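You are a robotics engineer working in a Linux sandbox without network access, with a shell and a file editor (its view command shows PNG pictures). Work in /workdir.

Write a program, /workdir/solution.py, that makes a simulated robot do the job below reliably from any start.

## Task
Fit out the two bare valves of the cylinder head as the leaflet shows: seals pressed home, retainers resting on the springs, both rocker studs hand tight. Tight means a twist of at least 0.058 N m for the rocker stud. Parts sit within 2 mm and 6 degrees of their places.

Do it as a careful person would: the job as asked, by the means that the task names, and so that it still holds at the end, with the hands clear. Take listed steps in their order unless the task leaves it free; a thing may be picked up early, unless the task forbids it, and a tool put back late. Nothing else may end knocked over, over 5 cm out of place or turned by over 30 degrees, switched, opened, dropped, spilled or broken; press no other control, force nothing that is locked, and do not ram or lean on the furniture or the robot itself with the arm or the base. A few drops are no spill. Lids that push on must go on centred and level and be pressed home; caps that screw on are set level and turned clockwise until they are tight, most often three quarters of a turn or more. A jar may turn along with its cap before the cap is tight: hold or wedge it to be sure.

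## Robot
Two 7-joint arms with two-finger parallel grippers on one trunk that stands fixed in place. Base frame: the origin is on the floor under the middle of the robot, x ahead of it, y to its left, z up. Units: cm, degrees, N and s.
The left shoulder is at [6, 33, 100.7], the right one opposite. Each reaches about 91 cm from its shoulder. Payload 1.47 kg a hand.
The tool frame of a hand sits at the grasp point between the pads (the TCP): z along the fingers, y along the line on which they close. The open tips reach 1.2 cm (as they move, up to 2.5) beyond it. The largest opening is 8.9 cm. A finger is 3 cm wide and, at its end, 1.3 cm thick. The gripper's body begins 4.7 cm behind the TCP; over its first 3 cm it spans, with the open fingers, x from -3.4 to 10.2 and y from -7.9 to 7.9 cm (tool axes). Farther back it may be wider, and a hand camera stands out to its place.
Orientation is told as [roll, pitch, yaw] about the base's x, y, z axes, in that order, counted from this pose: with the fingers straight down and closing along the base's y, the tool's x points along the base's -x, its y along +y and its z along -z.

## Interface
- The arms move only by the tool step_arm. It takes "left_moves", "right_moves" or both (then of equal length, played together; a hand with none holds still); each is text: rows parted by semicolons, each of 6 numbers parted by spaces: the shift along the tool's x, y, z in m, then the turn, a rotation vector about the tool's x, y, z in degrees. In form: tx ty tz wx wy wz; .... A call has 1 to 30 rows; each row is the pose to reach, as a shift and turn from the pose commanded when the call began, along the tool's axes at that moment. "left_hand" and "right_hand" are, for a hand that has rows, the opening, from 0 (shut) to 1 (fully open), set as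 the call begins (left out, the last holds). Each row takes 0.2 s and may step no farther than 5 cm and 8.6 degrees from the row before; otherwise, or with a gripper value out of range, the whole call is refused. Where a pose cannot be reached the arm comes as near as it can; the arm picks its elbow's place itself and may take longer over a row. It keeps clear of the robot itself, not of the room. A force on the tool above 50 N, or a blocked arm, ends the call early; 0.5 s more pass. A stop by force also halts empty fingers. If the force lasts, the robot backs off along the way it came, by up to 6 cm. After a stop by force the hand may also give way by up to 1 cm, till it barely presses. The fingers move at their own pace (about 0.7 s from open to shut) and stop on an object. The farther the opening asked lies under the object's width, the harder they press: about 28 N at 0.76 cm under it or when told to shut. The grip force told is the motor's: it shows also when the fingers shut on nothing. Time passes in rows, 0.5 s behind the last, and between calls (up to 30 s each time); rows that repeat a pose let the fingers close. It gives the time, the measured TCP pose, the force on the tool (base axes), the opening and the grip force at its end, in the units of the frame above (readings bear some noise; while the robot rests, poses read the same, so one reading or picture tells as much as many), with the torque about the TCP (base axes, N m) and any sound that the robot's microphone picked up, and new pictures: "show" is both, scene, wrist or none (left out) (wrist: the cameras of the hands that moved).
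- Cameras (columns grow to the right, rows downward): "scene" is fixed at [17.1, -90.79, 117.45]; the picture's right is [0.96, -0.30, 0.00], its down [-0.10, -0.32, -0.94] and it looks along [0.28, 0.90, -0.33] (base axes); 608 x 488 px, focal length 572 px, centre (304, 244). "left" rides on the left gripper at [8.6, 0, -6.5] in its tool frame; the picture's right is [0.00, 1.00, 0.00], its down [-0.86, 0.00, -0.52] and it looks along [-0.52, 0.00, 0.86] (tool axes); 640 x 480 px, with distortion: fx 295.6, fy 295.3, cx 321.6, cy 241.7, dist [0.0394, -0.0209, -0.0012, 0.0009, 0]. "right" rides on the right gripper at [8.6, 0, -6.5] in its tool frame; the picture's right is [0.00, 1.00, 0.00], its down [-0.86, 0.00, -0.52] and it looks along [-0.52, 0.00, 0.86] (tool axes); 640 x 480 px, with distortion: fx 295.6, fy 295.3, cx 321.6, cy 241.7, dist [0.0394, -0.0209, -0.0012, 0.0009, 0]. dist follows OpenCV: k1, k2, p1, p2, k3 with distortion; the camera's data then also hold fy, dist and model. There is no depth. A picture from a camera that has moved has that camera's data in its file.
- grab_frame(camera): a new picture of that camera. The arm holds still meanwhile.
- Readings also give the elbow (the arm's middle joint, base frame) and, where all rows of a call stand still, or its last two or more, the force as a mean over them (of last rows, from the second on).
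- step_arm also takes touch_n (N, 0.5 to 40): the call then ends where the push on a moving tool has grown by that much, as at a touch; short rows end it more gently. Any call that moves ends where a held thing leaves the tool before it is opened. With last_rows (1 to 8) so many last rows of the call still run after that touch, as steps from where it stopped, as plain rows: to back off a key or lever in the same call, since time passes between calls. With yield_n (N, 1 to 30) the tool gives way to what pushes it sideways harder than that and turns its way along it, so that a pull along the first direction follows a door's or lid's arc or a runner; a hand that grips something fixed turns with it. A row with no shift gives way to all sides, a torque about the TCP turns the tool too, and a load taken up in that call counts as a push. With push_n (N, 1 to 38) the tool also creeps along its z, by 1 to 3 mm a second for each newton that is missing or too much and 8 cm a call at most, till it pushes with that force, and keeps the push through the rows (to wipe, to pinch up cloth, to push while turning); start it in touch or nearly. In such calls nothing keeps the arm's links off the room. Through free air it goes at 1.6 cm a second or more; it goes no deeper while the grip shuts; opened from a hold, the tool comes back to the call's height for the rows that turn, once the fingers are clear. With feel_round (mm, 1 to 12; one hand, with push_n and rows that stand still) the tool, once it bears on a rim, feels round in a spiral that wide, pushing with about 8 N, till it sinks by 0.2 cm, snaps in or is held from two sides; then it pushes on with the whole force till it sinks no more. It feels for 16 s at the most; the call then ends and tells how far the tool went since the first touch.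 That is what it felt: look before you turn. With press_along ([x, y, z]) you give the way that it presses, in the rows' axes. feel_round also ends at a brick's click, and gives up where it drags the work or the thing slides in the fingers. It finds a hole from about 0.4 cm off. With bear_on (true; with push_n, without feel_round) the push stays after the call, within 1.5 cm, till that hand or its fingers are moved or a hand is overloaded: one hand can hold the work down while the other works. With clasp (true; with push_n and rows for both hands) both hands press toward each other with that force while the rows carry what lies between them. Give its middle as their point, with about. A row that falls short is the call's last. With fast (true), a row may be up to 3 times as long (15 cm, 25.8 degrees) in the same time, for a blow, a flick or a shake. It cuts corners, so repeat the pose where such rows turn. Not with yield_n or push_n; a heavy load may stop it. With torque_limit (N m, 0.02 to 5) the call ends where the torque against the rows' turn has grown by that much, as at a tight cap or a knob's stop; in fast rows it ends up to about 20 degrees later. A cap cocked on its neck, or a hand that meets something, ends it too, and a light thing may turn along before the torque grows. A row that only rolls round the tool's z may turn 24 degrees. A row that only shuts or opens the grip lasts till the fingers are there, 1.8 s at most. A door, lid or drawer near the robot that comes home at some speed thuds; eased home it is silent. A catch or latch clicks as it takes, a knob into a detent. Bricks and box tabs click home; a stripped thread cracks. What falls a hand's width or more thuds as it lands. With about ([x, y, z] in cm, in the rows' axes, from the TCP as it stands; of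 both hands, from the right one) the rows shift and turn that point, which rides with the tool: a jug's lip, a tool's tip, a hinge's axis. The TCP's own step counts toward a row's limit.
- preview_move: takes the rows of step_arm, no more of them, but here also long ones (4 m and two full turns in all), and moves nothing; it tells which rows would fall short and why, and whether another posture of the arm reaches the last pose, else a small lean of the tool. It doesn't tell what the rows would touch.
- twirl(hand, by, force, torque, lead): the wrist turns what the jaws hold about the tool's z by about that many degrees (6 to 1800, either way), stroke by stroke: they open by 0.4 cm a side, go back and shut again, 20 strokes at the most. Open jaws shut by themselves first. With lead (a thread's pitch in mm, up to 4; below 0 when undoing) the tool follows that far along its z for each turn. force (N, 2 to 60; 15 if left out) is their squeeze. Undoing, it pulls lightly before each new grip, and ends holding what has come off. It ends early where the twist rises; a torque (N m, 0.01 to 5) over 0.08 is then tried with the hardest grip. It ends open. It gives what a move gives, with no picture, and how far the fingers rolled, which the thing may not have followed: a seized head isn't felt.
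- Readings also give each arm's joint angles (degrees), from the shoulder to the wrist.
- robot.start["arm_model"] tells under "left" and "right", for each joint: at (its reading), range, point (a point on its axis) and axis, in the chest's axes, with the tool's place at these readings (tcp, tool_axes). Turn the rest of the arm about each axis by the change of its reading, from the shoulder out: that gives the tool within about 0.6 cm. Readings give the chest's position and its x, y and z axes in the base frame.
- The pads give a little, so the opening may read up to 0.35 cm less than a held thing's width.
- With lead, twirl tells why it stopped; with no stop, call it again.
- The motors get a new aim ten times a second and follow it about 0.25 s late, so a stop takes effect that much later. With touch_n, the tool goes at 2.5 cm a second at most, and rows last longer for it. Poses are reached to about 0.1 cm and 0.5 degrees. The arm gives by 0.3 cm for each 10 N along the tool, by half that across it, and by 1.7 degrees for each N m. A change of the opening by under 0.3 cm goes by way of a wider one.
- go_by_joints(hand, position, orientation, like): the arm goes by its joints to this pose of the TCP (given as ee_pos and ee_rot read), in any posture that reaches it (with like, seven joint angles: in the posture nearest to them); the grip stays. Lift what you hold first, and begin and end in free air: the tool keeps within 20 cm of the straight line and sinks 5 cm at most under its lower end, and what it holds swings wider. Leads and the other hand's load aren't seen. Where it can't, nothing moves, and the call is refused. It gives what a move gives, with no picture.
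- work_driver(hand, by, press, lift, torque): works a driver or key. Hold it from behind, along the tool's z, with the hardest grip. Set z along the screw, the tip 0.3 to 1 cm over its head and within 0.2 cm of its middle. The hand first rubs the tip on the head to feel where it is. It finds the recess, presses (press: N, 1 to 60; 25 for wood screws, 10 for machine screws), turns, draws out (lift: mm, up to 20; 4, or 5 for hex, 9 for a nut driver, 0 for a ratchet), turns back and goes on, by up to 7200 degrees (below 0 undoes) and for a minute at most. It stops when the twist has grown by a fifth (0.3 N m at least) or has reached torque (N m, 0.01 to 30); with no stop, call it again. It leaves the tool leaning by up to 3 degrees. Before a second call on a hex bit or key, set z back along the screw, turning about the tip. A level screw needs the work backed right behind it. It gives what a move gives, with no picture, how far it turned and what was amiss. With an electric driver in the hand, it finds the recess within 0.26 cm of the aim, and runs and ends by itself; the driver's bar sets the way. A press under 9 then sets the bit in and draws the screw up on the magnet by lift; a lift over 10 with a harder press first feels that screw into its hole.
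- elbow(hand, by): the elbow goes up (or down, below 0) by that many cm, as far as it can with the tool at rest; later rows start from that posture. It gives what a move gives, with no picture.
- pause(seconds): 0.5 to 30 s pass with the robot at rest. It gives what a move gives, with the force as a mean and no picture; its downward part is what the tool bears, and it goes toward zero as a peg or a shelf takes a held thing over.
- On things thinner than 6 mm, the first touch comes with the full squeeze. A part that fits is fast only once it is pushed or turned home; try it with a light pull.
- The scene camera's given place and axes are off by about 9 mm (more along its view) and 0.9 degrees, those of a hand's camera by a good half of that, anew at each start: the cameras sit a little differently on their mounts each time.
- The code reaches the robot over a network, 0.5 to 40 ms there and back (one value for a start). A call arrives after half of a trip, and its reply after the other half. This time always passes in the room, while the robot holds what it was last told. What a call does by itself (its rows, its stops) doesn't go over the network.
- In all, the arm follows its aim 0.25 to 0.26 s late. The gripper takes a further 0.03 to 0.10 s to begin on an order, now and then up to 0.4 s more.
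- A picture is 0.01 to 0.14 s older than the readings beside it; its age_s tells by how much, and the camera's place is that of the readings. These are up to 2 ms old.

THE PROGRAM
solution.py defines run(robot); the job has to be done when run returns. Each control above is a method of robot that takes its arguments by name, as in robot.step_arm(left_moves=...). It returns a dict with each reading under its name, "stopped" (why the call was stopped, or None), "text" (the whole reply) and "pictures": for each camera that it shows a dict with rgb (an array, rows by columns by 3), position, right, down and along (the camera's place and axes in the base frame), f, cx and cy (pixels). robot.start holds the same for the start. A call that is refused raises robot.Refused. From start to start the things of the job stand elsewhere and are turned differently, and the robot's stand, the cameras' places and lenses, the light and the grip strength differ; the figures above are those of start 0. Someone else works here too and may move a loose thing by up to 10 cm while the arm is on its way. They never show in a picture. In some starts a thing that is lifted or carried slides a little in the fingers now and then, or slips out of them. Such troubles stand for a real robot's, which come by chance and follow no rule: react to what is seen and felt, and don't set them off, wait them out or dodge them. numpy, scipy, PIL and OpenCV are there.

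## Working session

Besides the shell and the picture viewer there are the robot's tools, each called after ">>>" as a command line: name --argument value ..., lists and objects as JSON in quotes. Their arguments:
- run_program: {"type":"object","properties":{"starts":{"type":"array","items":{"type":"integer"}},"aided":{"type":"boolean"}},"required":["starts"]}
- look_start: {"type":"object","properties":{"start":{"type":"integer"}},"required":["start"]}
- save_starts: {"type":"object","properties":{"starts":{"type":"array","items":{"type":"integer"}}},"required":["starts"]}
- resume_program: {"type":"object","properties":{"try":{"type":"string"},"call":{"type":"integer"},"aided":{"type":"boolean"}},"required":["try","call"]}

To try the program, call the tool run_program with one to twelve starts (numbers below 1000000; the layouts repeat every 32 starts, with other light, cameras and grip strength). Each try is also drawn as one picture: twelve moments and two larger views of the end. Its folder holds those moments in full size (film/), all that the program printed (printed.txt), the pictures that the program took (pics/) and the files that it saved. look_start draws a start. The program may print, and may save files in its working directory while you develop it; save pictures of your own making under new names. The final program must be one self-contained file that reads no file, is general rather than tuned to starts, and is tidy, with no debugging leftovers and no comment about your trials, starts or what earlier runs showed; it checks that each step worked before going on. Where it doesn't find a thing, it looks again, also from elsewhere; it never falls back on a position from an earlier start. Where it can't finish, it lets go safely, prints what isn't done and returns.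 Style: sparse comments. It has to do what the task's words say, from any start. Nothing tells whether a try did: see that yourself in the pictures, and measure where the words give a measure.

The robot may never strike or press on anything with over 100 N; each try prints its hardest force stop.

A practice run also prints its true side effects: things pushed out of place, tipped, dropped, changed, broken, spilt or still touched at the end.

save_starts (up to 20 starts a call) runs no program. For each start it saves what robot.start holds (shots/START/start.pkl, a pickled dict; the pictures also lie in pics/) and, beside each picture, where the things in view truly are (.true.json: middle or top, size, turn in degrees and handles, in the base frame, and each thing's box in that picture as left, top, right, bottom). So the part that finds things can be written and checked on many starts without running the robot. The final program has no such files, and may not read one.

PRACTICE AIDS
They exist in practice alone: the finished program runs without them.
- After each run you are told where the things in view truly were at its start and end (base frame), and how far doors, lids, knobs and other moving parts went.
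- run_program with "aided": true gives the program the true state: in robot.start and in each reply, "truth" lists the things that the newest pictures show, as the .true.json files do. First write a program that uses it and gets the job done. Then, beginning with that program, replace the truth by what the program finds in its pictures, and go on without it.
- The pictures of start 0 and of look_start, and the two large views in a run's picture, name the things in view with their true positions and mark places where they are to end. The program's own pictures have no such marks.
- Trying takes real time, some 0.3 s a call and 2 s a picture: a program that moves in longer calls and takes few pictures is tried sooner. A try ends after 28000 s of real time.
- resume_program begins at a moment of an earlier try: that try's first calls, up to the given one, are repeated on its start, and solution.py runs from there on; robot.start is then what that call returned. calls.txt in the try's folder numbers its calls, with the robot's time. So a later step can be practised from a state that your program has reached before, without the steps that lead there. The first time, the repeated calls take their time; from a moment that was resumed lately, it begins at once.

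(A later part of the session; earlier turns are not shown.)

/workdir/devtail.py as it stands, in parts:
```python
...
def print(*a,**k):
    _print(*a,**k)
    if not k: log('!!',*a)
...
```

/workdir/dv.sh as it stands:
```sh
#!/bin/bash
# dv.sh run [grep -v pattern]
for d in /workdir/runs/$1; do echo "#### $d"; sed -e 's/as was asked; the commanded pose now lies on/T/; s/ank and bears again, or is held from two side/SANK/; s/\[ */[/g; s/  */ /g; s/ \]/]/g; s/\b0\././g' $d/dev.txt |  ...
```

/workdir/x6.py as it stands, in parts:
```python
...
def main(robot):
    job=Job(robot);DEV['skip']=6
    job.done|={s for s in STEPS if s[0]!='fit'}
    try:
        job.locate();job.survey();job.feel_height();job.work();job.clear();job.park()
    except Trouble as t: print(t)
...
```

>>> run_program --starts '[193,214,196,202,199,212,220,210]' --aided true

```text
start 193: the program ran to its end; ended at 1989 s after 632 calls; force stops 1, the hardest at 50 N; side effects: head stud on the floor; picture: runs/030_start193/film.png
truly, at the start (base frame, cm): brass spring seat middle [33.5, 27.2, 76.0], turned 90.0 degrees; black valve spring middle [24.8, -6.5, 75.5], turned -36.0 degrees; silver spring retainer middle [33.5, 1.1, 75.8], turned 90.0 degrees; brass spring seat middle [33.5, 22.6, 76.0], turned 90.0 degrees; black valve spring middle [40.6, 33.7, 75.5], turned 78.0 degrees; silver spring retainer middle [33.6, -9.9, 75.1], turned 99.0 degrees; red spring shim middle [33.5, 32.0, 75.7], turned 90.0 degrees; black guide plate middle [34.3, -17.2, 76.4], turned -90.0 degrees; blue stem seal middle [39.0, -1.9, 73.7], turned 42.0 degrees; rocker stud middle [37.4, 17.6, 75.9], turned -65.0 degrees; blue stem seal middle [26.8, -13.8, 73.7], turned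 -54.0 degrees; rocker stud middle [39.2, -17.3, 75.9], turned 2.0 degrees; white mailer right inner wall middle [37.5, 61.6, 73.1], turned to -0.0 degrees (shut 90.0, open 0.0); green stem seal box middle [52.5, 57.5, 73.9], turned -95.0 degrees; white mailer right wall top middle [37.5, 65.0, 73.1], turned to -0.0 degrees (shut 90.0, open 0.0); white mailer right outer wall middle [37.5, 68.5, 73.1], turned to -0.0 degrees (shut 90.0, open 0.0)
truly, at the end (base frame, cm): 
truly, parts that move: white mailer right inner wall turns from 90 (shut) to 0 (open) degrees: -0 at the start, -0 to -0 on the way, -0 at the end; white mailer right wall top turns from 90 (shut) to 0 (open) degrees: -0 at the start, -0 to -0 on the way, -0 at the end; white mailer right outer wall turns from 90 (shut) to 0 (open) degrees: -0 at the start, -0 to -0 on the way, -0 at the end; white mailer right back ear turns from 90 (shut) to 0 (open) degrees: 0 at the start, 0 to 0 on the way, 0 at the end; white mailer right front ear turns from 90 (shut) to 0 (open) degrees: -0 at the start, -0 to -0 on the way, -0 at the end
the shim slipped from the fingers
the seat slipped from the fingers
the seat slipped from the fingers
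the stud slipped from the fingers
the fingers missed the seat
the stud slipped from the fingers
no stud is in sight
no stud is in sight
no stud is in sight
no stud is in sight
the seal slipped from the fingers
the fingers missed the seal
the fingers missed the seal
there is no way to take the seal
there is no way to take the seal
the spring slipped from the fingers
the retainer slipped from the fingers

start 214: the program ran to its end; ended at 2949 s after 932 calls; force stops 0; side effects: none; picture: runs/030_start214/film.png
truly, at the start (base frame, cm): brass spring seat middle [33.5, 22.2, 76.0], turned 90.0 degrees; black valve spring middle [28.8, 3.7, 75.5], turned -3.0 degrees; silver spring retainer middle [33.5, -3.9, 75.8], turned 90.0 degrees; brass spring seat middle [33.5, 17.6, 76.0], turned 90.0 degrees; black valve spring middle [24.2, 2.0, 75.5], turned -174.0 degrees; silver spring retainer middle [33.1, -10.9, 75.1], turned 87.0 degrees; red spring shim middle [33.5, 27.0, 75.7], turned 90.0 degrees; black guide plate middle [34.3, -22.2, 76.4], turned -90.0 degrees; blue stem seal middle [38.6, 11.2, 73.7], turned 168.0 degrees; rocker stud middle [28.2, 13.3, 75.9], turned 169.0 degrees; blue stem seal middle [37.8, 34.3, 73.7], turned -112.0 degrees; rocker stud middle [30.9, -30.5, 75.9], turned -120.0 degrees; valve gear leaflet middle [79.1, 0.4, 98.3], turned -89.0 degrees
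truly, at the end (base frame, cm): brass spring seat middle [50.6, 9.0, 84.7], turned 61.0 degrees; silver spring retainer middle [50.5, 9.0, 89.5], turned 5.0 degrees; black valve spring middle [50.5, 9.0, 87.1], turned -45.0 degrees; silver spring retainer middle [50.6, 4.3, 86.4], turned 23.0 degrees; black guide plate middle [37.7, -17.5, 74.6], turned -144.0 degrees; rocker stud middle [55.1, 4.2, 89.3], turned 71.0 degrees; blue stem seal middle [50.5, 8.9, 87.1], turned -143.0 degrees; rocker stud middle [55.1, 9.0, 89.3], turned -144.0 degrees; black cover nut middle [45.7, -67.3, 82.7], turned -90.0 degrees; black cover nut middle [49.2, -67.3, 82.7], turned -90.0 degrees; black cover nut middle [47.5, -58.4, 82.7], turned -90.0 degrees; gold pump cover middle [47.5, -63.0, 81.4], turned -90.0 degrees; blue gear housing middle [47.5, -63.0, 79.2], turned -90.0 degrees; rusty gear middle [52.5, -78.0, 76.4], turned -90.0 degrees; scrap tray middle [37.5, -82.0, 74.4], turned -90.0 degrees; yellow nut driver middle [54.5, -47.0, 80.4], turned -90.0 degrees
truly, parts that move: white mailer right outer wall turns from 90 (shut) to 0 (open) degrees: -0 at the start, -0 to -0 on the way, -0 at the end; white mailer right wall top turns from 90 (shut) to 0 (open) degrees: -0 at the start, -0 to -0 on the way, -0 at the end; white mailer right back ear turns from 90 (shut) to 0 (open) degrees: 0 at the start, 0 to 0 on the way, 0 at the end; white mailer right inner wall turns from 90 (shut) to 0 (open) degrees: -0 at the start, -0 to -0 on the way, -0 at the end; white mailer right lid wing turns from 90 (shut) to 0 (open) degrees: 0 at the start, 0 to 0 on the way, 0 at the end; white mailer lid turns from 90 (shut) to 0 (open) degrees: -0 at the start, -0 to -0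 on the way, -0 at the end; white mailer tuck flap turns from 90 (shut) to 0 (open) degrees: -0 at the start, -0 to -0 on the way, -0 at the end; white mailer right front ear turns from 90 (shut) to 0 (open) degrees: -0 at the start, -0 to -0 on the way, -0 at the end
the guide plate slipped from the fingers
no guide plate is in sight
no guide plate is in sight
no guide plate is in sight
the seat slipped from the fingers
the fingers missed the seat
the fingers missed the seat
the fingers missed the seat
the stud slipped from the fingers
a seat is not where it was
the seal slipped from the fingers
the left seal does not go in
the fingers missed the seal
the fingers missed the seal
no seal is in sight
no seal is in sight
the spring slipped from the fingers
the spring is not where it was
no spring is in sight
the spring slipped from the fingers
no spring is in sight
no spring is in sight
the retainer slipped from the fingers
the retainer slipped from the fingers
the right retainer is not in its place
the fingers missed the retainer
there is no way to take the retainer

start 196: the program ran to its end; ended at 2177 s after 720 calls; force stops 0; side effects: head spring on the floor; picture: runs/030_start196/film.png
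truly, at the start (base frame, cm): brass spring seat middle [48.5, 17.2, 76.0], turned 90.0 degrees; black valve spring middle [39.2, 4.7, 75.5], turned 106.0 degrees; silver spring retainer middle [48.2, -6.9, 75.1], turned 86.0 degrees; brass spring seat middle [47.5, 6.2, 75.3], turned 99.0 degrees; black valve spring middle [54.1, -12.7, 75.5], turned -99.0 degrees; silver spring retainer middle [48.5, -13.5, 75.8], turned 90.0 degrees; red spring shim middle [48.5, 22.0, 75.7], turned 90.0 degrees; black guide plate middle [49.3, -28.0, 76.4], turned -87.0 degrees; blue stem seal middle [43.8, -14.8, 73.7], turned 165.0 degrees; rocker stud middle [44.0, -21.3, 75.9], turned -56.0 degrees; blue stem seal middle [42.5, 12.9, 73.7], turned -162.0 degrees; rocker stud middle [56.4, -33.1, 75.9], turned -166.0 degrees
truly, at the end (base frame, cm): brass spring seat middle [53.0, 13.8, 73.4], turned 103.0 degrees; black valve spring middle [12.2, 24.3, 1.6], turned 30.0 degrees; silver spring retainer middle [65.5, 4.0, 89.5], turned 53.0 degrees; brass spring seat middle [65.5, 4.0, 84.7], turned 91.0 degrees; black valve spring middle [65.6, 3.9, 87.1], turned -91.0 degrees; silver spring retainer middle [65.4, -0.7, 87.2], turned 26.0 degrees; black guide plate middle [71.2, 1.6, 87.0], turned -90.0 degrees; blue stem seal middle [65.5, 4.0, 86.0], turned 125.0 degrees; rocker stud middle [48.3, -17.4, 75.4], turned -134.0 degrees; blue stem seal middle [65.5, -0.8, 86.0], turned -143.0 degrees; rocker stud middle [70.1, 4.0, 89.3], turned -177.0 degrees; black cover nut middle [60.8, -72.3, 82.7], turned -90.0 degrees; white mailer front wall middle [44.2, 70.0, 73.1], turned to 0.0 degrees (shut 90.0, open 0.0); white mailer right front ear middle [44.3, 59.8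, 73.1], turned to -0.0 degrees (shut 90.0, open 0.0); gold pump cover middle [62.5, -67.9, 81.4], turned -90.0 degrees; black cover nut middle [64.3, -72.3, 82.7], turned -90.0 degrees
truly, parts that move: white mailer front wall turns from 90 (shut) to 0 (open) degrees: 0 at the start, 0 to 0 on the way, 0 at the end; white mailer right front ear turns from 90 (shut) to 0 (open) degrees: -0 at the start, -0 to -0 on the way, -0 at the end; white mailer left front ear turns from 90 (shut) to 0 (open) degrees: -0 at the start, -0 to -0 on the way, -0 at the end; white mailer right inner wall turns from 90 (shut) to 0 (open) degrees: -0 at the start, -0 to -0 on the way, -0 at the end; white mailer right wall top turns from 90 (shut) to 0 (open) degrees: -0 at the start, -0 to -0 on the way, -0 at the end; white mailer right outer wall turns from 90 (shut) to 0 (open) degrees: -0 at the start, -0 to -0 on the way, -0 at the end; white mailer right back ear turns from 90 (shut) to 0 (open) degrees: 0 at the start, 0 to 0 on the way, 0 at the end
the guide plate slipped from the fingers
the guide plate is not where it was
the seat slipped from the fingers
the fingers missed the seat
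the fingers missed the seat
the fingers missed the seat
the fingers missed the seat
the stud slipped from the fingers
the stud slipped from the fingers
no stud is in sight
no stud is in sight
no stud is in sight
the spring slipped from the fingers
the fingers missed the spring
there is no way to take the spring
there is no way to take the spring
no spring is in sight
the retainer slipped from the fingers
the right retainer is not in its place
the fingers missed the retainer
the fingers missed the retainer
the retainer slipped from the fingers

start 202: the program ran to its end; ended at 2182 s after 706 calls; force stops 0; side effects: none; picture: runs/030_start202/film.png
truly, at the start (base frame, cm): brass spring seat middle [53.5, 7.2, 76.0], turned 90.0 degrees; black valve spring middle [46.9, -24.0, 75.5], turned -159.0 degrees; silver spring retainer middle [53.5, -18.9, 75.8], turned 90.0 degrees; brass spring seat middle [53.5, 2.6, 76.0], turned 90.0 degrees; black valve spring middle [44.4, -16.1, 75.5], turned 104.0 degrees; silver spring retainer middle [53.1, -25.4, 75.1], turned 92.0 degrees; red spring shim middle [53.5, 12.0, 75.7], turned 90.0 degrees; black guide plate middle [54.3, -37.2, 76.4], turned -90.0 degrees; blue stem seal middle [46.2, 14.9, 73.7], turned -176.0 degrees; rocker stud middle [48.6, -32.9, 75.9], turned -103.0 degrees; blue stem seal middle [57.7, -23.7, 73.7], turned 171.0 degrees; rocker stud middle [59.0, -16.8, 75.9], turned -18.0 degrees; white mailer right inner wall middle [57.5, 41.6, 73.1], turned to -0.0 degrees (shut 90.0, open 0.0)
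truly, at the end (base frame, cm): brass spring seat middle [70.5, -6.0, 84.7], turned 132.0 degrees; black valve spring middle [70.6, -6.0, 87.1], turned 161.0 degrees; silver spring retainer middle [70.6, -6.1, 89.5], turned 50.0 degrees; brass spring seat middle [62.5, -1.1, 73.4], turned 98.0 degrees; black valve spring middle [70.6, -10.8, 86.7], turned 119.0 degrees; silver spring retainer middle [70.6, -10.8, 89.2], turned 66.0 degrees; red spring shim middle [70.5, -6.0, 84.3], turned 23.0 degrees; black guide plate middle [58.0, -34.0, 74.6], turned -163.0 degrees; blue stem seal middle [70.5, -10.8, 86.0], turned -125.0 degrees; rocker stud middle [77.1, -12.4, 85.0], turned 173.0 degrees; blue stem seal middle [70.5, -6.0, 86.0], turned 170.0 degrees; rocker stud middle [75.1, -6.0, 89.3], turned -70.0 degrees; white mailer left front ear middle [49.3, 70.3, 73.1], turned to -0.0 degrees (shut 90.0, open 0.0); white mailer front wall middle [49.2, 60.0, 73.1], turned to 0.0 degrees (shut 90.0, open 0.0); black cover nut middle [67.5, -73.4, 82.7], turned -90.0 degrees; white mailer left outer wall middle [57.5, 71.5, 73.1], turned to -0.0 degrees (shut 90.0, open 0.0)
truly, parts that move: white mailer right inner wall turns from 90 (shut) to 0 (open) degrees: -0 at the start, -0 to -0 on the way, -0 at the end; white mailer left front ear turns from 90 (shut) to 0 (open) degrees: -0 at the start, -0 to -0 on the way, -0 at the end; white mailer front wall turns from 90 (shut) to 0 (open) degrees: 0 at the start, 0 to 0 on the way, 0 at the end; white mailer left outer wall turns from 90 (shut) to 0 (open) degrees: -0 at the start, -0 to -0 on the way, -0 at the end; white mailer right wall top turns from 90 (shut) to 0 (open) degrees: -0 at the start, -0 to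 -0 on the way, -0 at the end; white mailer right front ear turns from 90 (shut) to 0 (open) degrees: -0 at the start, -0 to -0 on the way, -0 at the end; white mailer right outer wall turns from 90 (shut) to 0 (open) degrees: -0 at the start, -0 to -0 on the way, -0 at the end
the guide plate slipped from the fingers
no guide plate is in sight
no guide plate is in sight
no guide plate is in sight
the seat slipped from the fingers
the stud slipped from the fingers
the left stud does not go in
no stud is in sight
no stud is in sight
the stud is not where it was
no stud is in sight
the spring slipped from the fingers
there is no way to take the seal
there is no way to take the seal
no seal is in sight
the spring slipped from the fingers
the retainer slipped from the fingers

start 199: the program ran to its end; ended at 1647 s after 544 calls; force stops 0; side effects: none; picture: runs/030_start199/film.png
truly, at the start (base frame, cm): brass spring seat middle [38.5, 27.2, 76.0], turned 90.0 degrees; black valve spring middle [31.6, 38.0, 75.5], turned 153.0 degrees; silver spring retainer middle [38.5, 1.1, 75.8], turned 90.0 degrees; brass spring seat middle [38.5, 22.6, 76.0], turned 90.0 degrees; black valve spring middle [44.1, 10.4, 75.5], turned 72.0 degrees; silver spring retainer middle [38.5, -3.5, 75.8], turned 90.0 degrees; red spring shim middle [38.5, 32.0, 75.7], turned 90.0 degrees; black guide plate middle [39.3, -17.2, 76.4], turned -90.0 degrees; blue stem seal middle [35.8, 16.1, 75.3], turned 125.0 degrees; rocker stud middle [35.4, -25.6, 75.9], turned 90.0 degrees; blue stem seal middle [32.2, 12.2, 73.7], turned -81.0 degrees; rocker stud middle [33.4, -5.2, 75.9], turned -78.0 degrees
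truly, at the end (base frame, cm): brass spring seat middle [55.6, 9.2, 84.6], turned 62.0 degrees; black valve spring middle [55.6, 9.2, 86.9], turned 15.0 degrees; silver spring retainer middle [29.7, 10.1, 73.5], turned 121.0 degrees; brass spring seat middle [55.5, 14.0, 84.7], turned 59.0 degrees; black valve spring middle [55.6, 14.0, 87.1], turned 83.0 degrees; silver spring retainer middle [55.6, 14.0, 89.5], turned 148.0 degrees; red spring shim middle [55.5, 14.0, 84.3], turned 120.0 degrees; blue stem seal middle [55.5, 9.2, 86.0], turned -98.0 degrees; rocker stud middle [43.4, -13.3, 73.8], turned 162.0 degrees; blue stem seal middle [55.5, 14.0, 86.0], turned -103.0 degrees; rocker stud middle [60.1, 14.0, 89.3], turned -18.0 degrees; black cover nut middle [50.8, -62.3, 82.7], turned -90.0 degrees; black cover nut middle [54.3, -62.3, 82.7], turned -90.0 degrees; gold pump cover middle [52.5, -57.9, 81.4], turned -90.0 degrees; black cover nut middle [52.5, -53.4, 82.7], turned -90.0 degrees; blue gear housing middle [52.5, -57.9, 79.2], turned -90.0 degrees
truly, parts that move: white mailer right inner wall turns from 90 (shut) to 0 (open) degrees: -0 at the start, -0 to -0 on the way, -0 at the end; white mailer right wall top turns from 90 (shut) to 0 (open) degrees: -0 at the start, -0 to -0 on the way, -0 at the end; white mailer right outer wall turns from 90 (shut) to 0 (open) degrees: -0 at the start, -0 to -0 on the way, -0 at the end; white mailer right front ear turns from 90 (shut) to 0 (open) degrees: -0 at the start, -0 to -0 on the way, -0 at the end
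the shim slipped from the fingers
the guide plate slipped from the fingers
no guide plate is in sight
no guide plate is in sight
no guide plate is in sight
the stud slipped from the fingers
there is no way to take the stud
there is no way to take the stud
there is no way to take the stud
the seal slipped from the fingers
the seal slipped from the fingers
the retainer slipped from the fingers
the retainer slipped from the fingers
the retainer slipped from the fingers

start 212: the program ran to its end; ended at 2262 s after 766 calls; force stops 0; side effects: none; picture: runs/030_start212/film.png
truly, at the start (base frame, cm): brass spring seat middle [48.3, 2.0, 75.3], turned 106.0 degrees; black valve spring middle [41.0, 20.4, 75.5], turned -169.0 degrees; silver spring retainer middle [48.5, -13.9, 75.8], turned 90.0 degrees; brass spring seat middle [48.5, 7.6, 76.0], turned 90.0 degrees; black valve spring middle [43.2, -19.2, 75.5], turned -144.0 degrees; silver spring retainer middle [48.8, -20.9, 75.1], turned 83.0 degrees; red spring shim middle [48.5, 17.0, 75.7], turned 90.0 degrees; black guide plate middle [49.3, -32.2, 76.4], turned -90.0 degrees; blue stem seal middle [43.4, -25.7, 73.7], turned 43.0 degrees; rocker stud middle [52.9, -3.4, 75.9], turned 171.0 degrees; blue stem seal middle [41.5, -5.8, 73.7], turned 3.0 degrees; rocker stud middle [54.2, 1.3, 75.9], turned -56.0 degrees
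truly, at the end (base frame, cm): brass spring seat middle [65.5, -1.0, 84.7], turned 157.0 degrees; black valve spring middle [65.4, -1.0, 87.1], turned 102.0 degrees; silver spring retainer middle [65.5, -5.7, 89.2], turned 88.0 degrees; brass spring seat middle [57.6, 4.7, 73.4], turned -127.0 degrees; black valve spring middle [65.6, -5.7, 86.7], turned 110.0 degrees; silver spring retainer middle [65.5, -1.0, 89.5], turned 53.0 degrees; black guide plate middle [73.0, -3.5, 86.0], turned 94.0 degrees; blue stem seal middle [65.5, -5.8, 86.0], turned -64.0 degrees; rocker stud middle [70.1, -1.0, 89.3], turned 122.0 degrees; blue stem seal middle [65.5, -1.0, 86.0], turned -66.0 degrees; rocker stud middle [70.1, -5.8, 89.3], turned 155.0 degrees; white mailer front wall middle [44.2, 65.0, 73.1], turned to 0.0 degrees (shut 90.0, open 0.0); white mailer left front ear middle [44.3, 75.3, 73.1], turned to -0.0 degrees (shut 90.0, open 0.0); white mailer right front ear middle [44.3, 54.8, 73.1], turned to -0.0 degrees (shut 90.0, open 0.0); white mailer middle [52.5, 65.0, 73.1], turned -90.0 degrees; white mailer left outer wall middle [52.5, 76.5, 73.1], turned to -0.0 degrees (shut 90.0, open 0.0)
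truly, parts that move: white mailer front wall turns from 90 (shut) to 0 (open) degrees: 0 at the start, 0 to 0 on the way, 0 at the end; white mailer left front ear turns from 90 (shut) to 0 (open) degrees: -0 at the start, -0 to -0 on the way, -0 at the end; white mailer right front ear turns from 90 (shut) to 0 (open) degrees: -0 at the start, -0 to -0 on the way, -0 at the end; white mailer right inner wall turns from 90 (shut) to 0 (open) degrees: -0 at the start, -0 to -0 on the way, -0 at the end; white mailer right wall top turns from 90 (shut) to 0 (open) degrees: -0 at the start, -0 to -0 on the way, -0 at the end; white mailer right outer wall turns from 90 (shut) to 0 (open) degrees: -0 at the start, -0 to -0 on the way, -0 at the end; white mailer left outer wall turns from 90 (shut) to 0 (open) degrees: -0 at the start, -0 to -0 on the way, -0 at the end
the shim slipped from the fingers
the guide plate slipped from the fingers
the fingers missed the guide plate
no guide plate is in sight
the seat slipped from the fingers
the left stud does not go in
the right stud does not go in
the seal slipped from the fingers
the seal slipped from the fingers
the spring slipped from the fingers
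no seal is in sight
no seal is in sight
the spring slipped from the fingers
the retainer slipped from the fingers

start 220: the program ran to its end; ended at 2622 s after 786 calls; force stops 0; side effects: head stud on the floor; picture: runs/030_start220/film.png
truly, at the start (base frame, cm): brass spring seat middle [38.5, 17.2, 76.0], turned 90.0 degrees; black valve spring middle [38.6, -18.5, 77.1], turned 82.0 degrees; silver spring retainer middle [38.8, -7.2, 75.4], turned 93.0 degrees; brass spring seat middle [38.5, 12.6, 76.0], turned 90.0 degrees; black valve spring middle [32.2, 18.0, 75.5], turned 156.0 degrees; silver spring retainer middle [38.5, -13.5, 75.8], turned 90.0 degrees; red spring shim middle [38.5, 22.0, 75.7], turned 90.0 degrees; black guide plate middle [39.7, -27.8, 76.4], turned -89.0 degrees; blue stem seal middle [28.6, 11.1, 73.7], turned 163.0 degrees; rocker stud middle [32.8, -26.1, 75.9], turned -60.0 degrees; blue stem seal middle [29.0, 22.9, 73.7], turned 52.0 degrees; rocker stud middle [29.6, -5.8, 75.9], turned -37.0 degrees
truly, at the end (base frame, cm): brass spring seat middle [55.5, -0.8, 84.6], turned 60.0 degrees; black valve spring middle [55.5, 3.9, 87.1], turned 77.0 degrees; silver spring retainer middle [55.6, -0.7, 87.2], turned 42.0 degrees; brass spring seat middle [55.5, 3.9, 84.7], turned -50.0 degrees; silver spring retainer middle [55.5, 3.9, 89.5], turned 161.0 degrees; red spring shim middle [55.4, 4.0, 84.3], turned 126.0 degrees; black guide plate middle [63.0, -3.0, 85.7], turned -128.0 degrees; blue stem seal middle [55.5, -0.8, 86.0], turned 124.0 degrees; blue stem seal middle [55.5, 4.0, 86.0], turned -116.0 degrees; rocker stud middle [60.1, 4.0, 89.3], turned 149.0 degrees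; black cover nut middle [50.7, -72.3, 82.7], turned -90.0 degrees; gold pump cover middle [52.5, -68.0, 81.4], turned -90.0 degrees; blue gear housing middle [52.5, -68.0, 79.2], turned -90.0 degrees; white mailer front wall middle [34.2, 70.0, 73.1], turned to 0.0 degrees (shut 90.0, open 0.0); white mailer middle [42.5, 70.0, 73.1], turned -90.0 degrees; white mailer right front ear middle [34.3, 59.7, 73.1], turned to -0.0 degrees (shut 90.0, open 0.0)
truly, parts that move: white mailer front wall turns from 90 (shut) to 0 (open) degrees: 0 at the start, 0 to 0 on the way, 0 at the end; white mailer right front ear turns from 90 (shut) to 0 (open) degrees: -0 at the start, -0 to -0 on the way, -0 at the end; white mailer right outer wall turns from 90 (shut) to 0 (open) degrees: -0 at the start, -0 to -0 on the way, -0 at the end; white mailer right inner wall turns from 90 (shut) to 0 (open) degrees: -0 at the start, -0 to -0 on the way, -0 at the end; white mailer right wall top turns from 90 (shut) to 0 (open) degrees: -0 at the start, -0 to -0 on the way, -0 at the end
the guide plate slipped from the fingers
no guide plate is in sight
no guide plate is in sight
no guide plate is in sight
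the seat slipped from the fingers
no shim is in sight
no shim is in sight
no shim is in sight
the fingers missed the seat
the fingers missed the stud
the stud slipped from the fingers
the stud slipped from the fingers
no stud is in sight
no stud is in sight
no stud is in sight
no stud is in sight
the seal slipped from the fingers
the seal slipped from the fingers
the spring slipped from the fingers
no spring is in sight
no spring is in sight
no spring is in sight
no spring is in sight
the retainer slipped from the fingers
the right retainer is not in its place
no retainer is in sight
no retainer is in sight

start 210: the program ran to its end; ended at 2680 s after 880 calls; force stops 0; side effects: head spring on the floor; picture: runs/030_start210/film.png
truly, at the start (base frame, cm): brass spring seat middle [53.5, 17.2, 76.0], turned 90.0 degrees; black valve spring middle [46.1, -18.0, 75.5], turned 65.0 degrees; silver spring retainer middle [53.0, -6.9, 75.1], turned 90.0 degrees; brass spring seat middle [54.4, 6.4, 75.3], turned 87.0 degrees; black valve spring middle [45.6, -1.5, 75.5], turned -121.0 degrees; silver spring retainer middle [54.3, -17.5, 75.1], turned 121.0 degrees; red spring shim middle [53.5, 22.0, 75.7], turned 90.0 degrees; black guide plate middle [54.3, -27.2, 76.4], turned -90.0 degrees; blue stem seal middle [57.6, 0.9, 73.7], turned -90.0 degrees; rocker stud middle [60.3, -36.0, 75.9], turned -75.0 degrees; blue stem seal middle [57.4, 18.3, 73.7], turned 2.0 degrees; rocker stud middle [48.5, 15.8, 75.9], turned -158.0 degrees
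truly, at the end (base frame, cm): black valve spring middle [70.5, 4.0, 87.0], turned 6.0 degrees; silver spring retainer middle [70.4, -0.6, 86.4], turned 116.0 degrees; brass spring seat middle [48.9, 5.9, 73.4], turned 179.0 degrees; silver spring retainer middle [70.4, 4.0, 89.5], turned 99.0 degrees; black guide plate middle [76.2, 1.6, 87.0], turned -90.0 degrees; blue stem seal middle [70.5, 4.0, 86.0], turned -101.0 degrees; rocker stud middle [75.1, -0.8, 89.3], turned -28.0 degrees; blue stem seal middle [70.5, 4.0, 87.1], turned 153.0 degrees; rocker stud middle [75.1, 4.0, 89.3], turned 149.0 degrees; gold pump cover middle [67.5, -68.0, 81.4], turned -90.0 degrees; blue gear housing middle [67.5, -68.0, 79.2], turned -90.0 degrees; scrap tray middle [57.5, -87.0, 74.4], turned -90.0 degrees; yellow nut driver middle [74.5, -52.0, 80.4], turned -90.0 degrees
truly, parts that move: white mailer front wall turns from 90 (shut) to 0 (open) degrees: 0 at the start, 0 to 0 on the way, 0 at the end; white mailer right front ear turns from 90 (shut) to 0 (open) degrees: -0 at the start, -0 to -0 on the way, -0 at the end; white mailer right outer wall turns from 90 (shut) to 0 (open) degrees: -0 at the start, -0 to -0 on the way, -0 at the end; white mailer right inner wall turns from 90 (shut) to 0 (open) degrees: -0 at the start, -0 to -0 on the way, -0 at the end; white mailer right wall top turns from 90 (shut) to 0 (open) degrees: -0 at the start, -0 to -0 on the way, -0 at the end
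the shim slipped from the fingers
there is no way to take the shim
there is no way to take the shim
the seat slipped from the fingers
the fingers missed the seat
the fingers missed the seat
the seat slipped from the fingers
the stud slipped from the fingers
the seal slipped from the fingers
the fingers missed the seal
the fingers missed the seal
no seal is in sight
no seal is in sight
the fingers missed the seal
the spring slipped from the fingers
there is no way to take the spring
no spring is in sight
the fingers missed the spring
the retainer slipped from the fingers
the right retainer is not in its place
the retainer is not where it was
no retainer is in sight
no retainer is in sight
```

```bash
cd /workdir && sed -i 's/^    _print(\*a,\*\*k)$/    if k or not DEV.get("quiet"): _print(*a,**k)/' devtail.py && sed -i "s/DEV\['skip'\]=6/DEV['skip']=6;DEV['quiet']=1/" x6.py && ./dv.sh '030_*' | grep -E "^####|DROP|LAND|SKIP|unwind|Error|end real" | sed -e 's/SEEN/S/; s/, /,/g' | cut -c1-190
```

```text
#### /workdir/runs/030_start193
 33 98 DROP shim [-. 7.9 7.2] l0
 53 139 LAND shim [([.0,8.0,.1],0),([-17.0,26.0,-8.5],0)] S [([.0,8.0,.1],0,.0)]
 81 214 DROP seat [-14.6 15.6 -.3] l0
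102 255 LAND seat [([-17.0,21.2,-8.2],0),([-13.2,15.6,-9.9],38),([-17.0,16.6,-8.2],0)] S [([-17.0,21.2,-8.2],0,np.float64(1.15)),([-13.1,15.6,-9.9],
239 726 SKIP right seat
258 779 SKIP right seat
286 868 SKIP right seat
319 965 SKIP right seat
336 1035 SKIP right seat
355 1117 SKIP right seat
355 1117 SKIP right stud
373 1186 SKIP right seat
381 1223 DROP seal [.2 7.8 8.] l0
400 1263 LAND seal [([-.5,10.9,.7],180),([-23.7,-19.8,-10.5],0),([-11.5,-7.9,-10.5],0)] S [([-23.7,-19.8,-10.4],0,np.float64(1.04)),([-9.4,18.8,-10.1
400 1263 SKIP right seat
440 1404 SKIP right seat
474 1521 SKIP right seat
493 1591 SKIP right seat
493 1591 SKIP right seal
512 1660 SKIP right seal
524 1700 DROP spring [-22.5 -9.9 -.9] l0
542 1745 LAND spring [] S [([-9.9,27.7,-8.7],0,np.float64(.98)),([-25.9,-6.9,-9.6],89,np.float64(.63))]
542 1745 SKIP right seal
632 1989 end real 5050 cpu 1225
#### /workdir/runs/030_start196
 48 123 DROP guide plate [4.6 4.6 7.] l0
 66 166 LAND guide plate [([8.0,4.6,.7],3),([-16.2,-24.0,-7.8],0)] S [([5.4,4.8,2.5],0,np.float64(.39))]
126 331 DROP seat [-11.7 17.4 1.9] l2
147 370 LAND seat [([-12.5,17.1,-10.8],0),([-18.0,10.2,-8.9],10),([-17.0,21.2,-8.2],0)] S [([-18.0,10.2,-8.9],12,np.float64(1.17)),([-12.5,17.0,-10.8
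258 764 SKIP right seat
275 804 SKIP right seat
304 896 SKIP right seat
337 982 DROP stud [-16.5 -13.1 1.4] l2
355 1023 LAND stud [([-17.2,-13.2,-8.8],96),([4.6,8.0,5.1],0),([-21.5,-17.3,-8.3],0),([-9.1,-29.2,-8.3],0)] S [([4.6,8.0,5.1],0,.0)]
355 1023 SKIP right seat
372 1091 SKIP right seat
389 1159 SKIP right seat
389 1159 SKIP right stud
406 1226 SKIP right seat
454 1349 DROP spring [-20.6 8.5 .2] l0
473 1390 LAND spring [([-53.3,28.3,-82.6],90),([-11.4,-8.7,-8.7],0),([-26.3,8.7,-8.7],0)] S [([-11.4,-8.7,-8.7],0,np.float64(.86)),([5.9,21.8,1.5],9
551 1664 SKIP right spring
568 1731 SKIP right spring
577 1765 DROP retainer [-14.6 -1.1 -.5] l0
596 1804 LAND retainer [([-22.0,-9.9,-10.7],0),([-17.0,-9.4,-8.4],0),([-17.3,-2.9,-9.1],4)] S [([-22.0,-9.9,-10.7],0,np.float64(1.13)),([-17.0,-9.4,-
596 1804 SKIP right spring
649 1925 SKIP right spring
675 2013 SKIP right spring
703 2111 SKIP right spring
717 2168 SKIP right retainer
720 2176 end real 5814 cpu 1530
#### /workdir/runs/030_start199
 33 96 DROP shim [-.2 7.9 7.5] l0
 51 134 LAND shim [([.0,8.0,.1],0),([-17.0,26.0,-8.5],0)] S [([.0,8.0,.1],0,.0)]
 60 176 DROP guide plate [4. 4.9 7.1] l0
 79 219 LAND guide plate [([11.9,8.6,-10.6],0),([-16.2,-23.2,-7.8],0)] S []
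112 356 SKIP guide plate
132 427 SKIP guide plate
189 560 DROP stud [-10.7 -18.9 4.7] l0
207 597 LAND stud [([-12.1,-19.3,-10.4],96),([4.6,8.0,5.1],0),([-20.1,-31.6,-8.3],0),([-22.1,-11.2,-8.3],0)] S [([-12.0,-19.3,-10.4],95,np.float64(.
207 597 SKIP guide plate
224 666 SKIP guide plate
241 733 SKIP guide plate
241 733 SKIP right stud
266 841 DROP seal [-16.6 9.9 -.7] l0
284 881 LAND seal [([-11.7,18.1,-10.5],0),([-23.3,6.2,-10.5],0),([-19.7,10.1,-8.9],0)] S [([-23.3,6.2,-10.4],0,np.float64(1.05)),([-11.7,18.1,-10.4],
314 977 DROP seal [-10.9 16.7 -1.2] l0
332 1018 LAND seal [([-10.9,16.6,-10.5],0),([.0,8.0,1.8],0),([-11.7,18.1,-10.5],0)] S [([-10.8,16.6,-10.4],0,np.float64(1.07)),([.0,8.0,1.8],0,.0)]
392 1159 DROP retainer [-4.4 4.3 8.1] l1
411 1197 LAND retainer [([-3.4,4.2,1.0],157),([-17.0,-9.5,-8.4],0),([-17.0,-4.9,-8.4],0)] S [([-17.0,-9.5,-8.4],0,np.float64(.49)),([-3.2,4.2,.5],18
478 1439 DROP retainer [-2. 3.4 8.5] l0
496 1478 LAND retainer [([-3.0,3.8,.5],180),([.1,8.0,5.3],0),([-26.3,4.1,-10.7],0)] S [([-3.0,3.8,.5],180,np.float64(.6)),([.0,8.0,5.4],0,.0)]
540 1637 SKIP right retainer
544 1647 end real 3872 cpu 864
#### /workdir/runs/030_start202
116 313 SKIP guide plate
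133 377 SKIP guide plate
140 416 DROP seat [-11.7 13.7 2.2] l2
159 455 LAND seat [([-17.0,21.2,-8.2],0),([-8.9,13.4,-10.8],0),([-17.0,16.6,-8.2],0)] S [([-17.0,21.2,-8.2],0,np.float64(1.22)),([-9.0,13.4,-10.8],0
159 455 SKIP guide plate
208 600 SKIP guide plate
239 696 SKIP guide plate
288 860 SKIP guide plate
300 913 SKIP right seat
321 957 SKIP guide plate
321 957 SKIP right seat
330 1000 DROP stud [4.8 7.9 7.7] l0
348 1043 LAND stud [([4.6,8.0,5.1],0),([-11.5,-2.8,-8.3],0),([-21.9,-18.9,-8.3],0)] S [([-11.5,-2.8,-8.3],0,np.float64(.83))]
348 1043 SKIP guide plate
348 1043 SKIP right seat
409 1282 SKIP guide plate
409 1282 SKIP right seat
440 1376 SKIP guide plate
440 1376 SKIP right seat
457 1446 SKIP guide plate
457 1446 SKIP right seat
476 1524 SKIP guide plate
476 1524 SKIP right seat
476 1524 SKIP right stud
491 1590 SKIP right seat
535 1710 DROP spring [-. 8.2 9.9] l0
555 1754 LAND spring [([.1,8.0,2.9],0),([-26.1,-2.1,-8.7],0),([-23.6,-10.0,-8.7],0)] S [([-26.1,-2.1,-8.7],0,np.float64(.91)),([.0,8.0,2.9],0,.0)]
588 1890 SKIP left seal
610 1970 DROP spring [-26.2 -2. -2.7] l0
630 2011 LAND spring [([.1,8.0,2.9],0),([-26.3,-1.8,-8.7],0)] S [([-26.3,-1.8,-8.7],0,np.float64(.9)),([.0,8.0,2.9],0,.0)]
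671 2093 DROP retainer [-14.9 -9.5 -.5] l0
689 2134 LAND retainer [([.1,7.9,5.3],0),([-11.8,-9.1,-10.7],0),([-17.0,-4.9,-8.4],0),([-17.4,-11.4,-9.1],4)] S [([-11.8,-9.1,-10.7],0,np.float64(1.
706 2182 end real 6242 cpu 1793
#### /workdir/runs/030_start210
 33 93 DROP shim [-14.7 23.4 -.3] l2
 52 133 LAND shim [([-12.4,23.4,-10.1],40),([-17.0,26.0,-8.5],0)] S [([-12.4,23.4,-10.2],37,np.float64(1.07))]
100 322 SKIP shim
129 394 DROP seat [-13.8 10. -.5] l6
147 431 LAND seat [([-24.0,11.9,-10.8],0),([-11.5,6.7,-10.7],176),([-16.1,10.4,-8.9],10)] S [([-11.5,6.7,-10.8],180,np.float64(1.27)),([-24.0,11.9,-1
147 431 SKIP shim
178 526 SKIP shim
208 618 SKIP shim
305 946 DROP seat [-18.8 10.7 -1.1] l0
322 985 LAND seat [([.0,7.9,.4],0),([-24.2,12.8,-10.8],180)] S [([-24.2,12.8,-10.8],180,np.float64(1.28)),([.0,8.0,.5],0,.0)]
335 1041 SKIP right seat
355 1083 SKIP right seat
382 1158 DROP stud [-9.1 -29.6 .8] l0
402 1198 LAND stud [([-4.9,-30.9,-10.4],96),([4.6,8.0,5.1],0),([-10.2,-32.0,-8.3],0)] S [([-4.9,-30.9,-10.4],96,np.float64(.78)),([4.6,8.0,5.1],0,.
402 1198 SKIP right seat
459 1339 DROP seal [.2 8. 7.9] l0
477 1381 LAND seal [([.0,8.0,1.9],0),([-13.1,22.3,-10.5],0),([-13.0,4.6,-10.5],0)] S [([-13.1,22.2,-10.3],89,np.float64(.65)),([-9.4,16.9,-10.0],68,
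477 1381 SKIP right seat
527 1549 SKIP right seat
573 1701 SKIP right seat
590 1769 SKIP right seat
608 1829 SKIP right seat
617 1881 SKIP right seal
635 1923 SKIP right seal
667 2004 DROP spring [-21.4 2.4 -.5] l0
688 2046 LAND spring [([.0,8.1,2.8],3),([24.9,-21.7,-82.6],90),([-24.9,2.5,-8.7],0)] S [([7.2,6.2,1.6],90,np.float64(.86)),([.0,8.0,2.9],0,.0)]
688 2046 SKIP right seal
704 2115 SKIP right seal
720 2180 SKIP right seal
731 2229 SKIP right spring
750 2269 SKIP right spring
762 2321 DROP retainer [-14.1 -10.9 -.8] l0
780 2362 LAND retainer [([-17.5,-2.9,-9.1],4),([-9.7,-10.5,-10.7],0),([-16.2,-13.5,-9.1],0)] S [([-9.7,-10.5,-10.7],0,np.float64(1.21)),([-17.6,-2.9,
780 2362 SKIP right spring
835 2485 SKIP right spring
859 2572 SKIP right spring
877 2642 SKIP right spring
877 2642 SKIP right retainer
880 2680 end real 6479 cpu 1855
#### /workdir/runs/030_start212
 36 94 DROP shim [. 7.9 7.4] l0
 55 135 LAND shim [([.0,7.9,1.5],30),([-17.0,26.0,-8.5],0)] S [([.0,7.9,1.4],25,np.float64(1.3))]
 77 202 DROP guide plate [-12.8 -17.9 1.3] l0
 95 244 LAND guide plate [([-11.3,-18.0,-10.7],158),([-16.2,-23.2,-7.8],0)] S [([-10.5,-18.0,-11.1],1,np.float64(1.01))]
161 386 SKIP guide plate
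178 455 SKIP guide plate
186 499 DROP seat [-8.7 12.6 4.3] l1
205 538 LAND seat [([-17.2,11.0,-8.9],11),([-7.9,13.7,-10.8],180),([-17.0,16.6,-8.2],0)] S [([-7.9,13.7,-10.8],180,np.float64(1.24)),([-17.2,11.0,-8.
205 538 SKIP guide plate
294 818 SKIP guide plate
328 931 SKIP guide plate
328 931 SKIP right seat
388 1162 SKIP guide plate
388 1162 SKIP right seat
453 1309 SKIP guide plate
453 1309 SKIP right seat
491 1442 DROP seal [-4.4 -.8 8.5] l0
508 1481 LAND seal [([-1.0,.3,.9],90),([.0,8.0,1.8],0),([-22.1,-16.7,-10.5],0),([-24.0,3.2,-10.5],0)] S [([-1.0,.3,.9],89,np.float64(.93)),([.0,8.
508 1481 SKIP right seat
531 1558 SKIP right seat
583 1740 DROP spring [.1 8.1 9.9] l0
601 1784 LAND spring [([-.1,7.9,2.9],0),([-22.3,-10.2,-8.7],0),([-24.5,29.4,-8.7],0)] S [([-22.3,-10.2,-8.7],0,np.float64(.91)),([.0,8.0,2.9],0,.0)
664 2018 SKIP left seal
671 2053 DROP spring [-20.1 -9. -1.4] l0
690 2099 LAND spring [([-.1,7.9,2.9],0),([-26.6,-14.5,-8.7],180),([-22.3,-10.2,-8.7],0)] S [([-26.6,-14.5,-8.7],0,np.float64(.94)),([.0,8.0,2.9],0,
727 2172 DROP retainer [-12.4 -2.7 1.2] l2
746 2217 LAND retainer [([-17.1,-4.9,-8.4],0),([-16.7,-11.9,-9.1],0)] S [([-11.9,2.8,-10.7],0,np.float64(1.19)),([.0,8.0,5.4],0,.0)]
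766 2262 end real 5552 cpu 1321
#### /workdir/runs/030_start214
 50 139 DROP guide plate [-14.6 -20.2 .] l0
 71 187 LAND guide plate [([-12.8,-18.5,-9.6],149),([-16.2,-23.2,-7.8],0)] S []
108 326 SKIP guide plate
125 391 SKIP guide plate
135 436 DROP seat [-11.3 13.7 2.2] l2
156 478 LAND seat [([-17.0,21.2,-8.2],0),([-11.6,12.5,-10.6],167),([-17.0,16.6,-8.2],0)] S [([-11.6,12.5,-10.6],167,np.float64(1.23)),([-17.0,21.2,-8
156 478 SKIP guide plate
207 719 SKIP guide plate
241 846 SKIP guide plate
273 941 SKIP guide plate
285 993 SKIP right seat
305 1040 SKIP guide plate
305 1040 SKIP right seat
355 1172 SKIP guide plate
355 1172 SKIP right seat
392 1277 SKIP guide plate
392 1277 SKIP right seat
438 1394 DROP seal [. 7.8 8.] l0
461 1450 LAND seal [([.2,8.0,4.9],35),([-12.7,33.3,-10.5],0),([-11.9,10.1,-10.5],0)] S [([-12.7,33.3,-10.4],0,np.float64(1.0)),([-9.3,16.9,-10.0],60
461 1450 SKIP right seat
521 1619 SKIP right seat
572 1782 SKIP right seat
599 1876 SKIP right seat
619 1944 SKIP right seat
619 1944 SKIP right seal
640 2017 SKIP right seal
647 2056 DROP spring [-21.8 2. -.3] l0
668 2098 LAND spring [([-21.7,2.7,-8.7],0),([-21.6,2.2,-3.6],0),([-26.3,1.0,-8.7],0)] S [([-21.6,2.7,-8.7],0,np.float64(.54))]
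668 2098 SKIP right seal
687 2171 SKIP right seal
718 2258 SKIP right seal
727 2297 DROP spring [-18.8 6.4 -.4] l0
748 2338 LAND spring [([-35.8,12.3,-78.1],90),([.1,8.0,2.9],0),([-21.9,6.6,-8.7],0)] S [([.0,8.0,2.9],0,.0)]
748 2338 SKIP right seal
765 2405 SKIP right seal
765 2405 SKIP right spring
784 2483 SKIP right spring
792 2523 DROP retainer [-15.2 -3.5 -.9] l1
816 2583 LAND retainer [([-11.9,-3.9,-10.7],0),([-17.4,-11.9,-9.1],0),([-17.0,-4.9,-8.4],0)] S [([-11.9,-3.9,-10.7],0,np.float64(1.16)),([-22.0,-19.9,
816 2583 SKIP right spring
844 2664 DROP retainer [-19.7 -17.5 -3.1] l7
863 2710 LAND retainer [([.0,8.0,5.3],0),([-17.4,-11.9,-9.1],0)] S [([-17.4,-11.9,-9.1],7,np.float64(.44)),([.0,8.0,5.4],0,.0)]
863 2710 SKIP right spring
900 2814 SKIP right spring
928 2912 SKIP right spring
928 2912 SKIP right retainer
932 2949 end real 6929 cpu 1900
#### /workdir/runs/030_start220
 44 111 DROP guide plate [4.4 4.7 6.9] l0
 65 155 LAND guide plate [([5.1,1.2,2.4],34),([-15.8,-23.8,-7.8],0)] S []
101 295 SKIP guide plate
119 363 SKIP guide plate
126 408 DROP seat [. 7.8 7.9] l0
145 450 LAND seat [([-17.0,21.2,-8.2],0),([.0,8.0,.5],0),([-17.0,16.6,-8.2],0)] S [([-17.0,21.2,-8.3],0,np.float64(1.23)),([-.0,8.0,.4],0,np.float6
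202 672 SKIP shim
202 672 SKIP guide plate
244 865 SKIP shim
244 865 SKIP guide plate
300 1002 SKIP guide plate
329 1107 SKIP guide plate
341 1156 DROP stud [-20.4 -19.7 -.7] l0
358 1197 LAND stud [([-31.6,-66.8,-83.4],96),([-24.6,6.6,-10.4],96),([-22.6,-22.0,-8.3],0)] S [([-24.6,6.6,-10.4],95,np.float64(.68))]
358 1197 SKIP guide plate
394 1298 SKIP guide plate
411 1369 SKIP guide plate
429 1439 SKIP guide plate
429 1439 SKIP right stud
453 1547 DROP seal [-15.3 12. 1.5] l0
475 1593 LAND seal [([-15.0,11.7,-8.9],0),([-26.5,26.9,-10.5],0),([-26.9,15.1,-10.5],0)] S [([-26.5,26.9,-10.4],0,np.float64(1.02)),([-14.9,11.7,-8.8
502 1672 DROP seal [-10.3 9.2 3.4] l0
523 1727 LAND seal [([-26.6,13.3,-10.3],90),([.0,8.0,1.8],0),([-15.0,11.7,-8.9],0),([-26.5,26.9,-10.5],0)] S [([-26.6,13.4,-10.3],89,np.float64(.86)
548 1806 DROP spring [-23.3 22.1 -2.6] l0
567 1846 LAND spring [([-16.9,-14.5,-7.1],0),([-35.8,14.4,-78.1],90),([-23.3,22.0,-8.7],0)] S [([-16.9,-14.5,-7.1],0,np.float64(.72))]
634 2074 SKIP right spring
655 2160 SKIP right spring
682 2245 SKIP right spring
734 2444 SKIP right spring
763 2514 SKIP right spring
782 2584 SKIP right spring
782 2584 SKIP right retainer
786 2622 end real 6493 cpu 1739
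```

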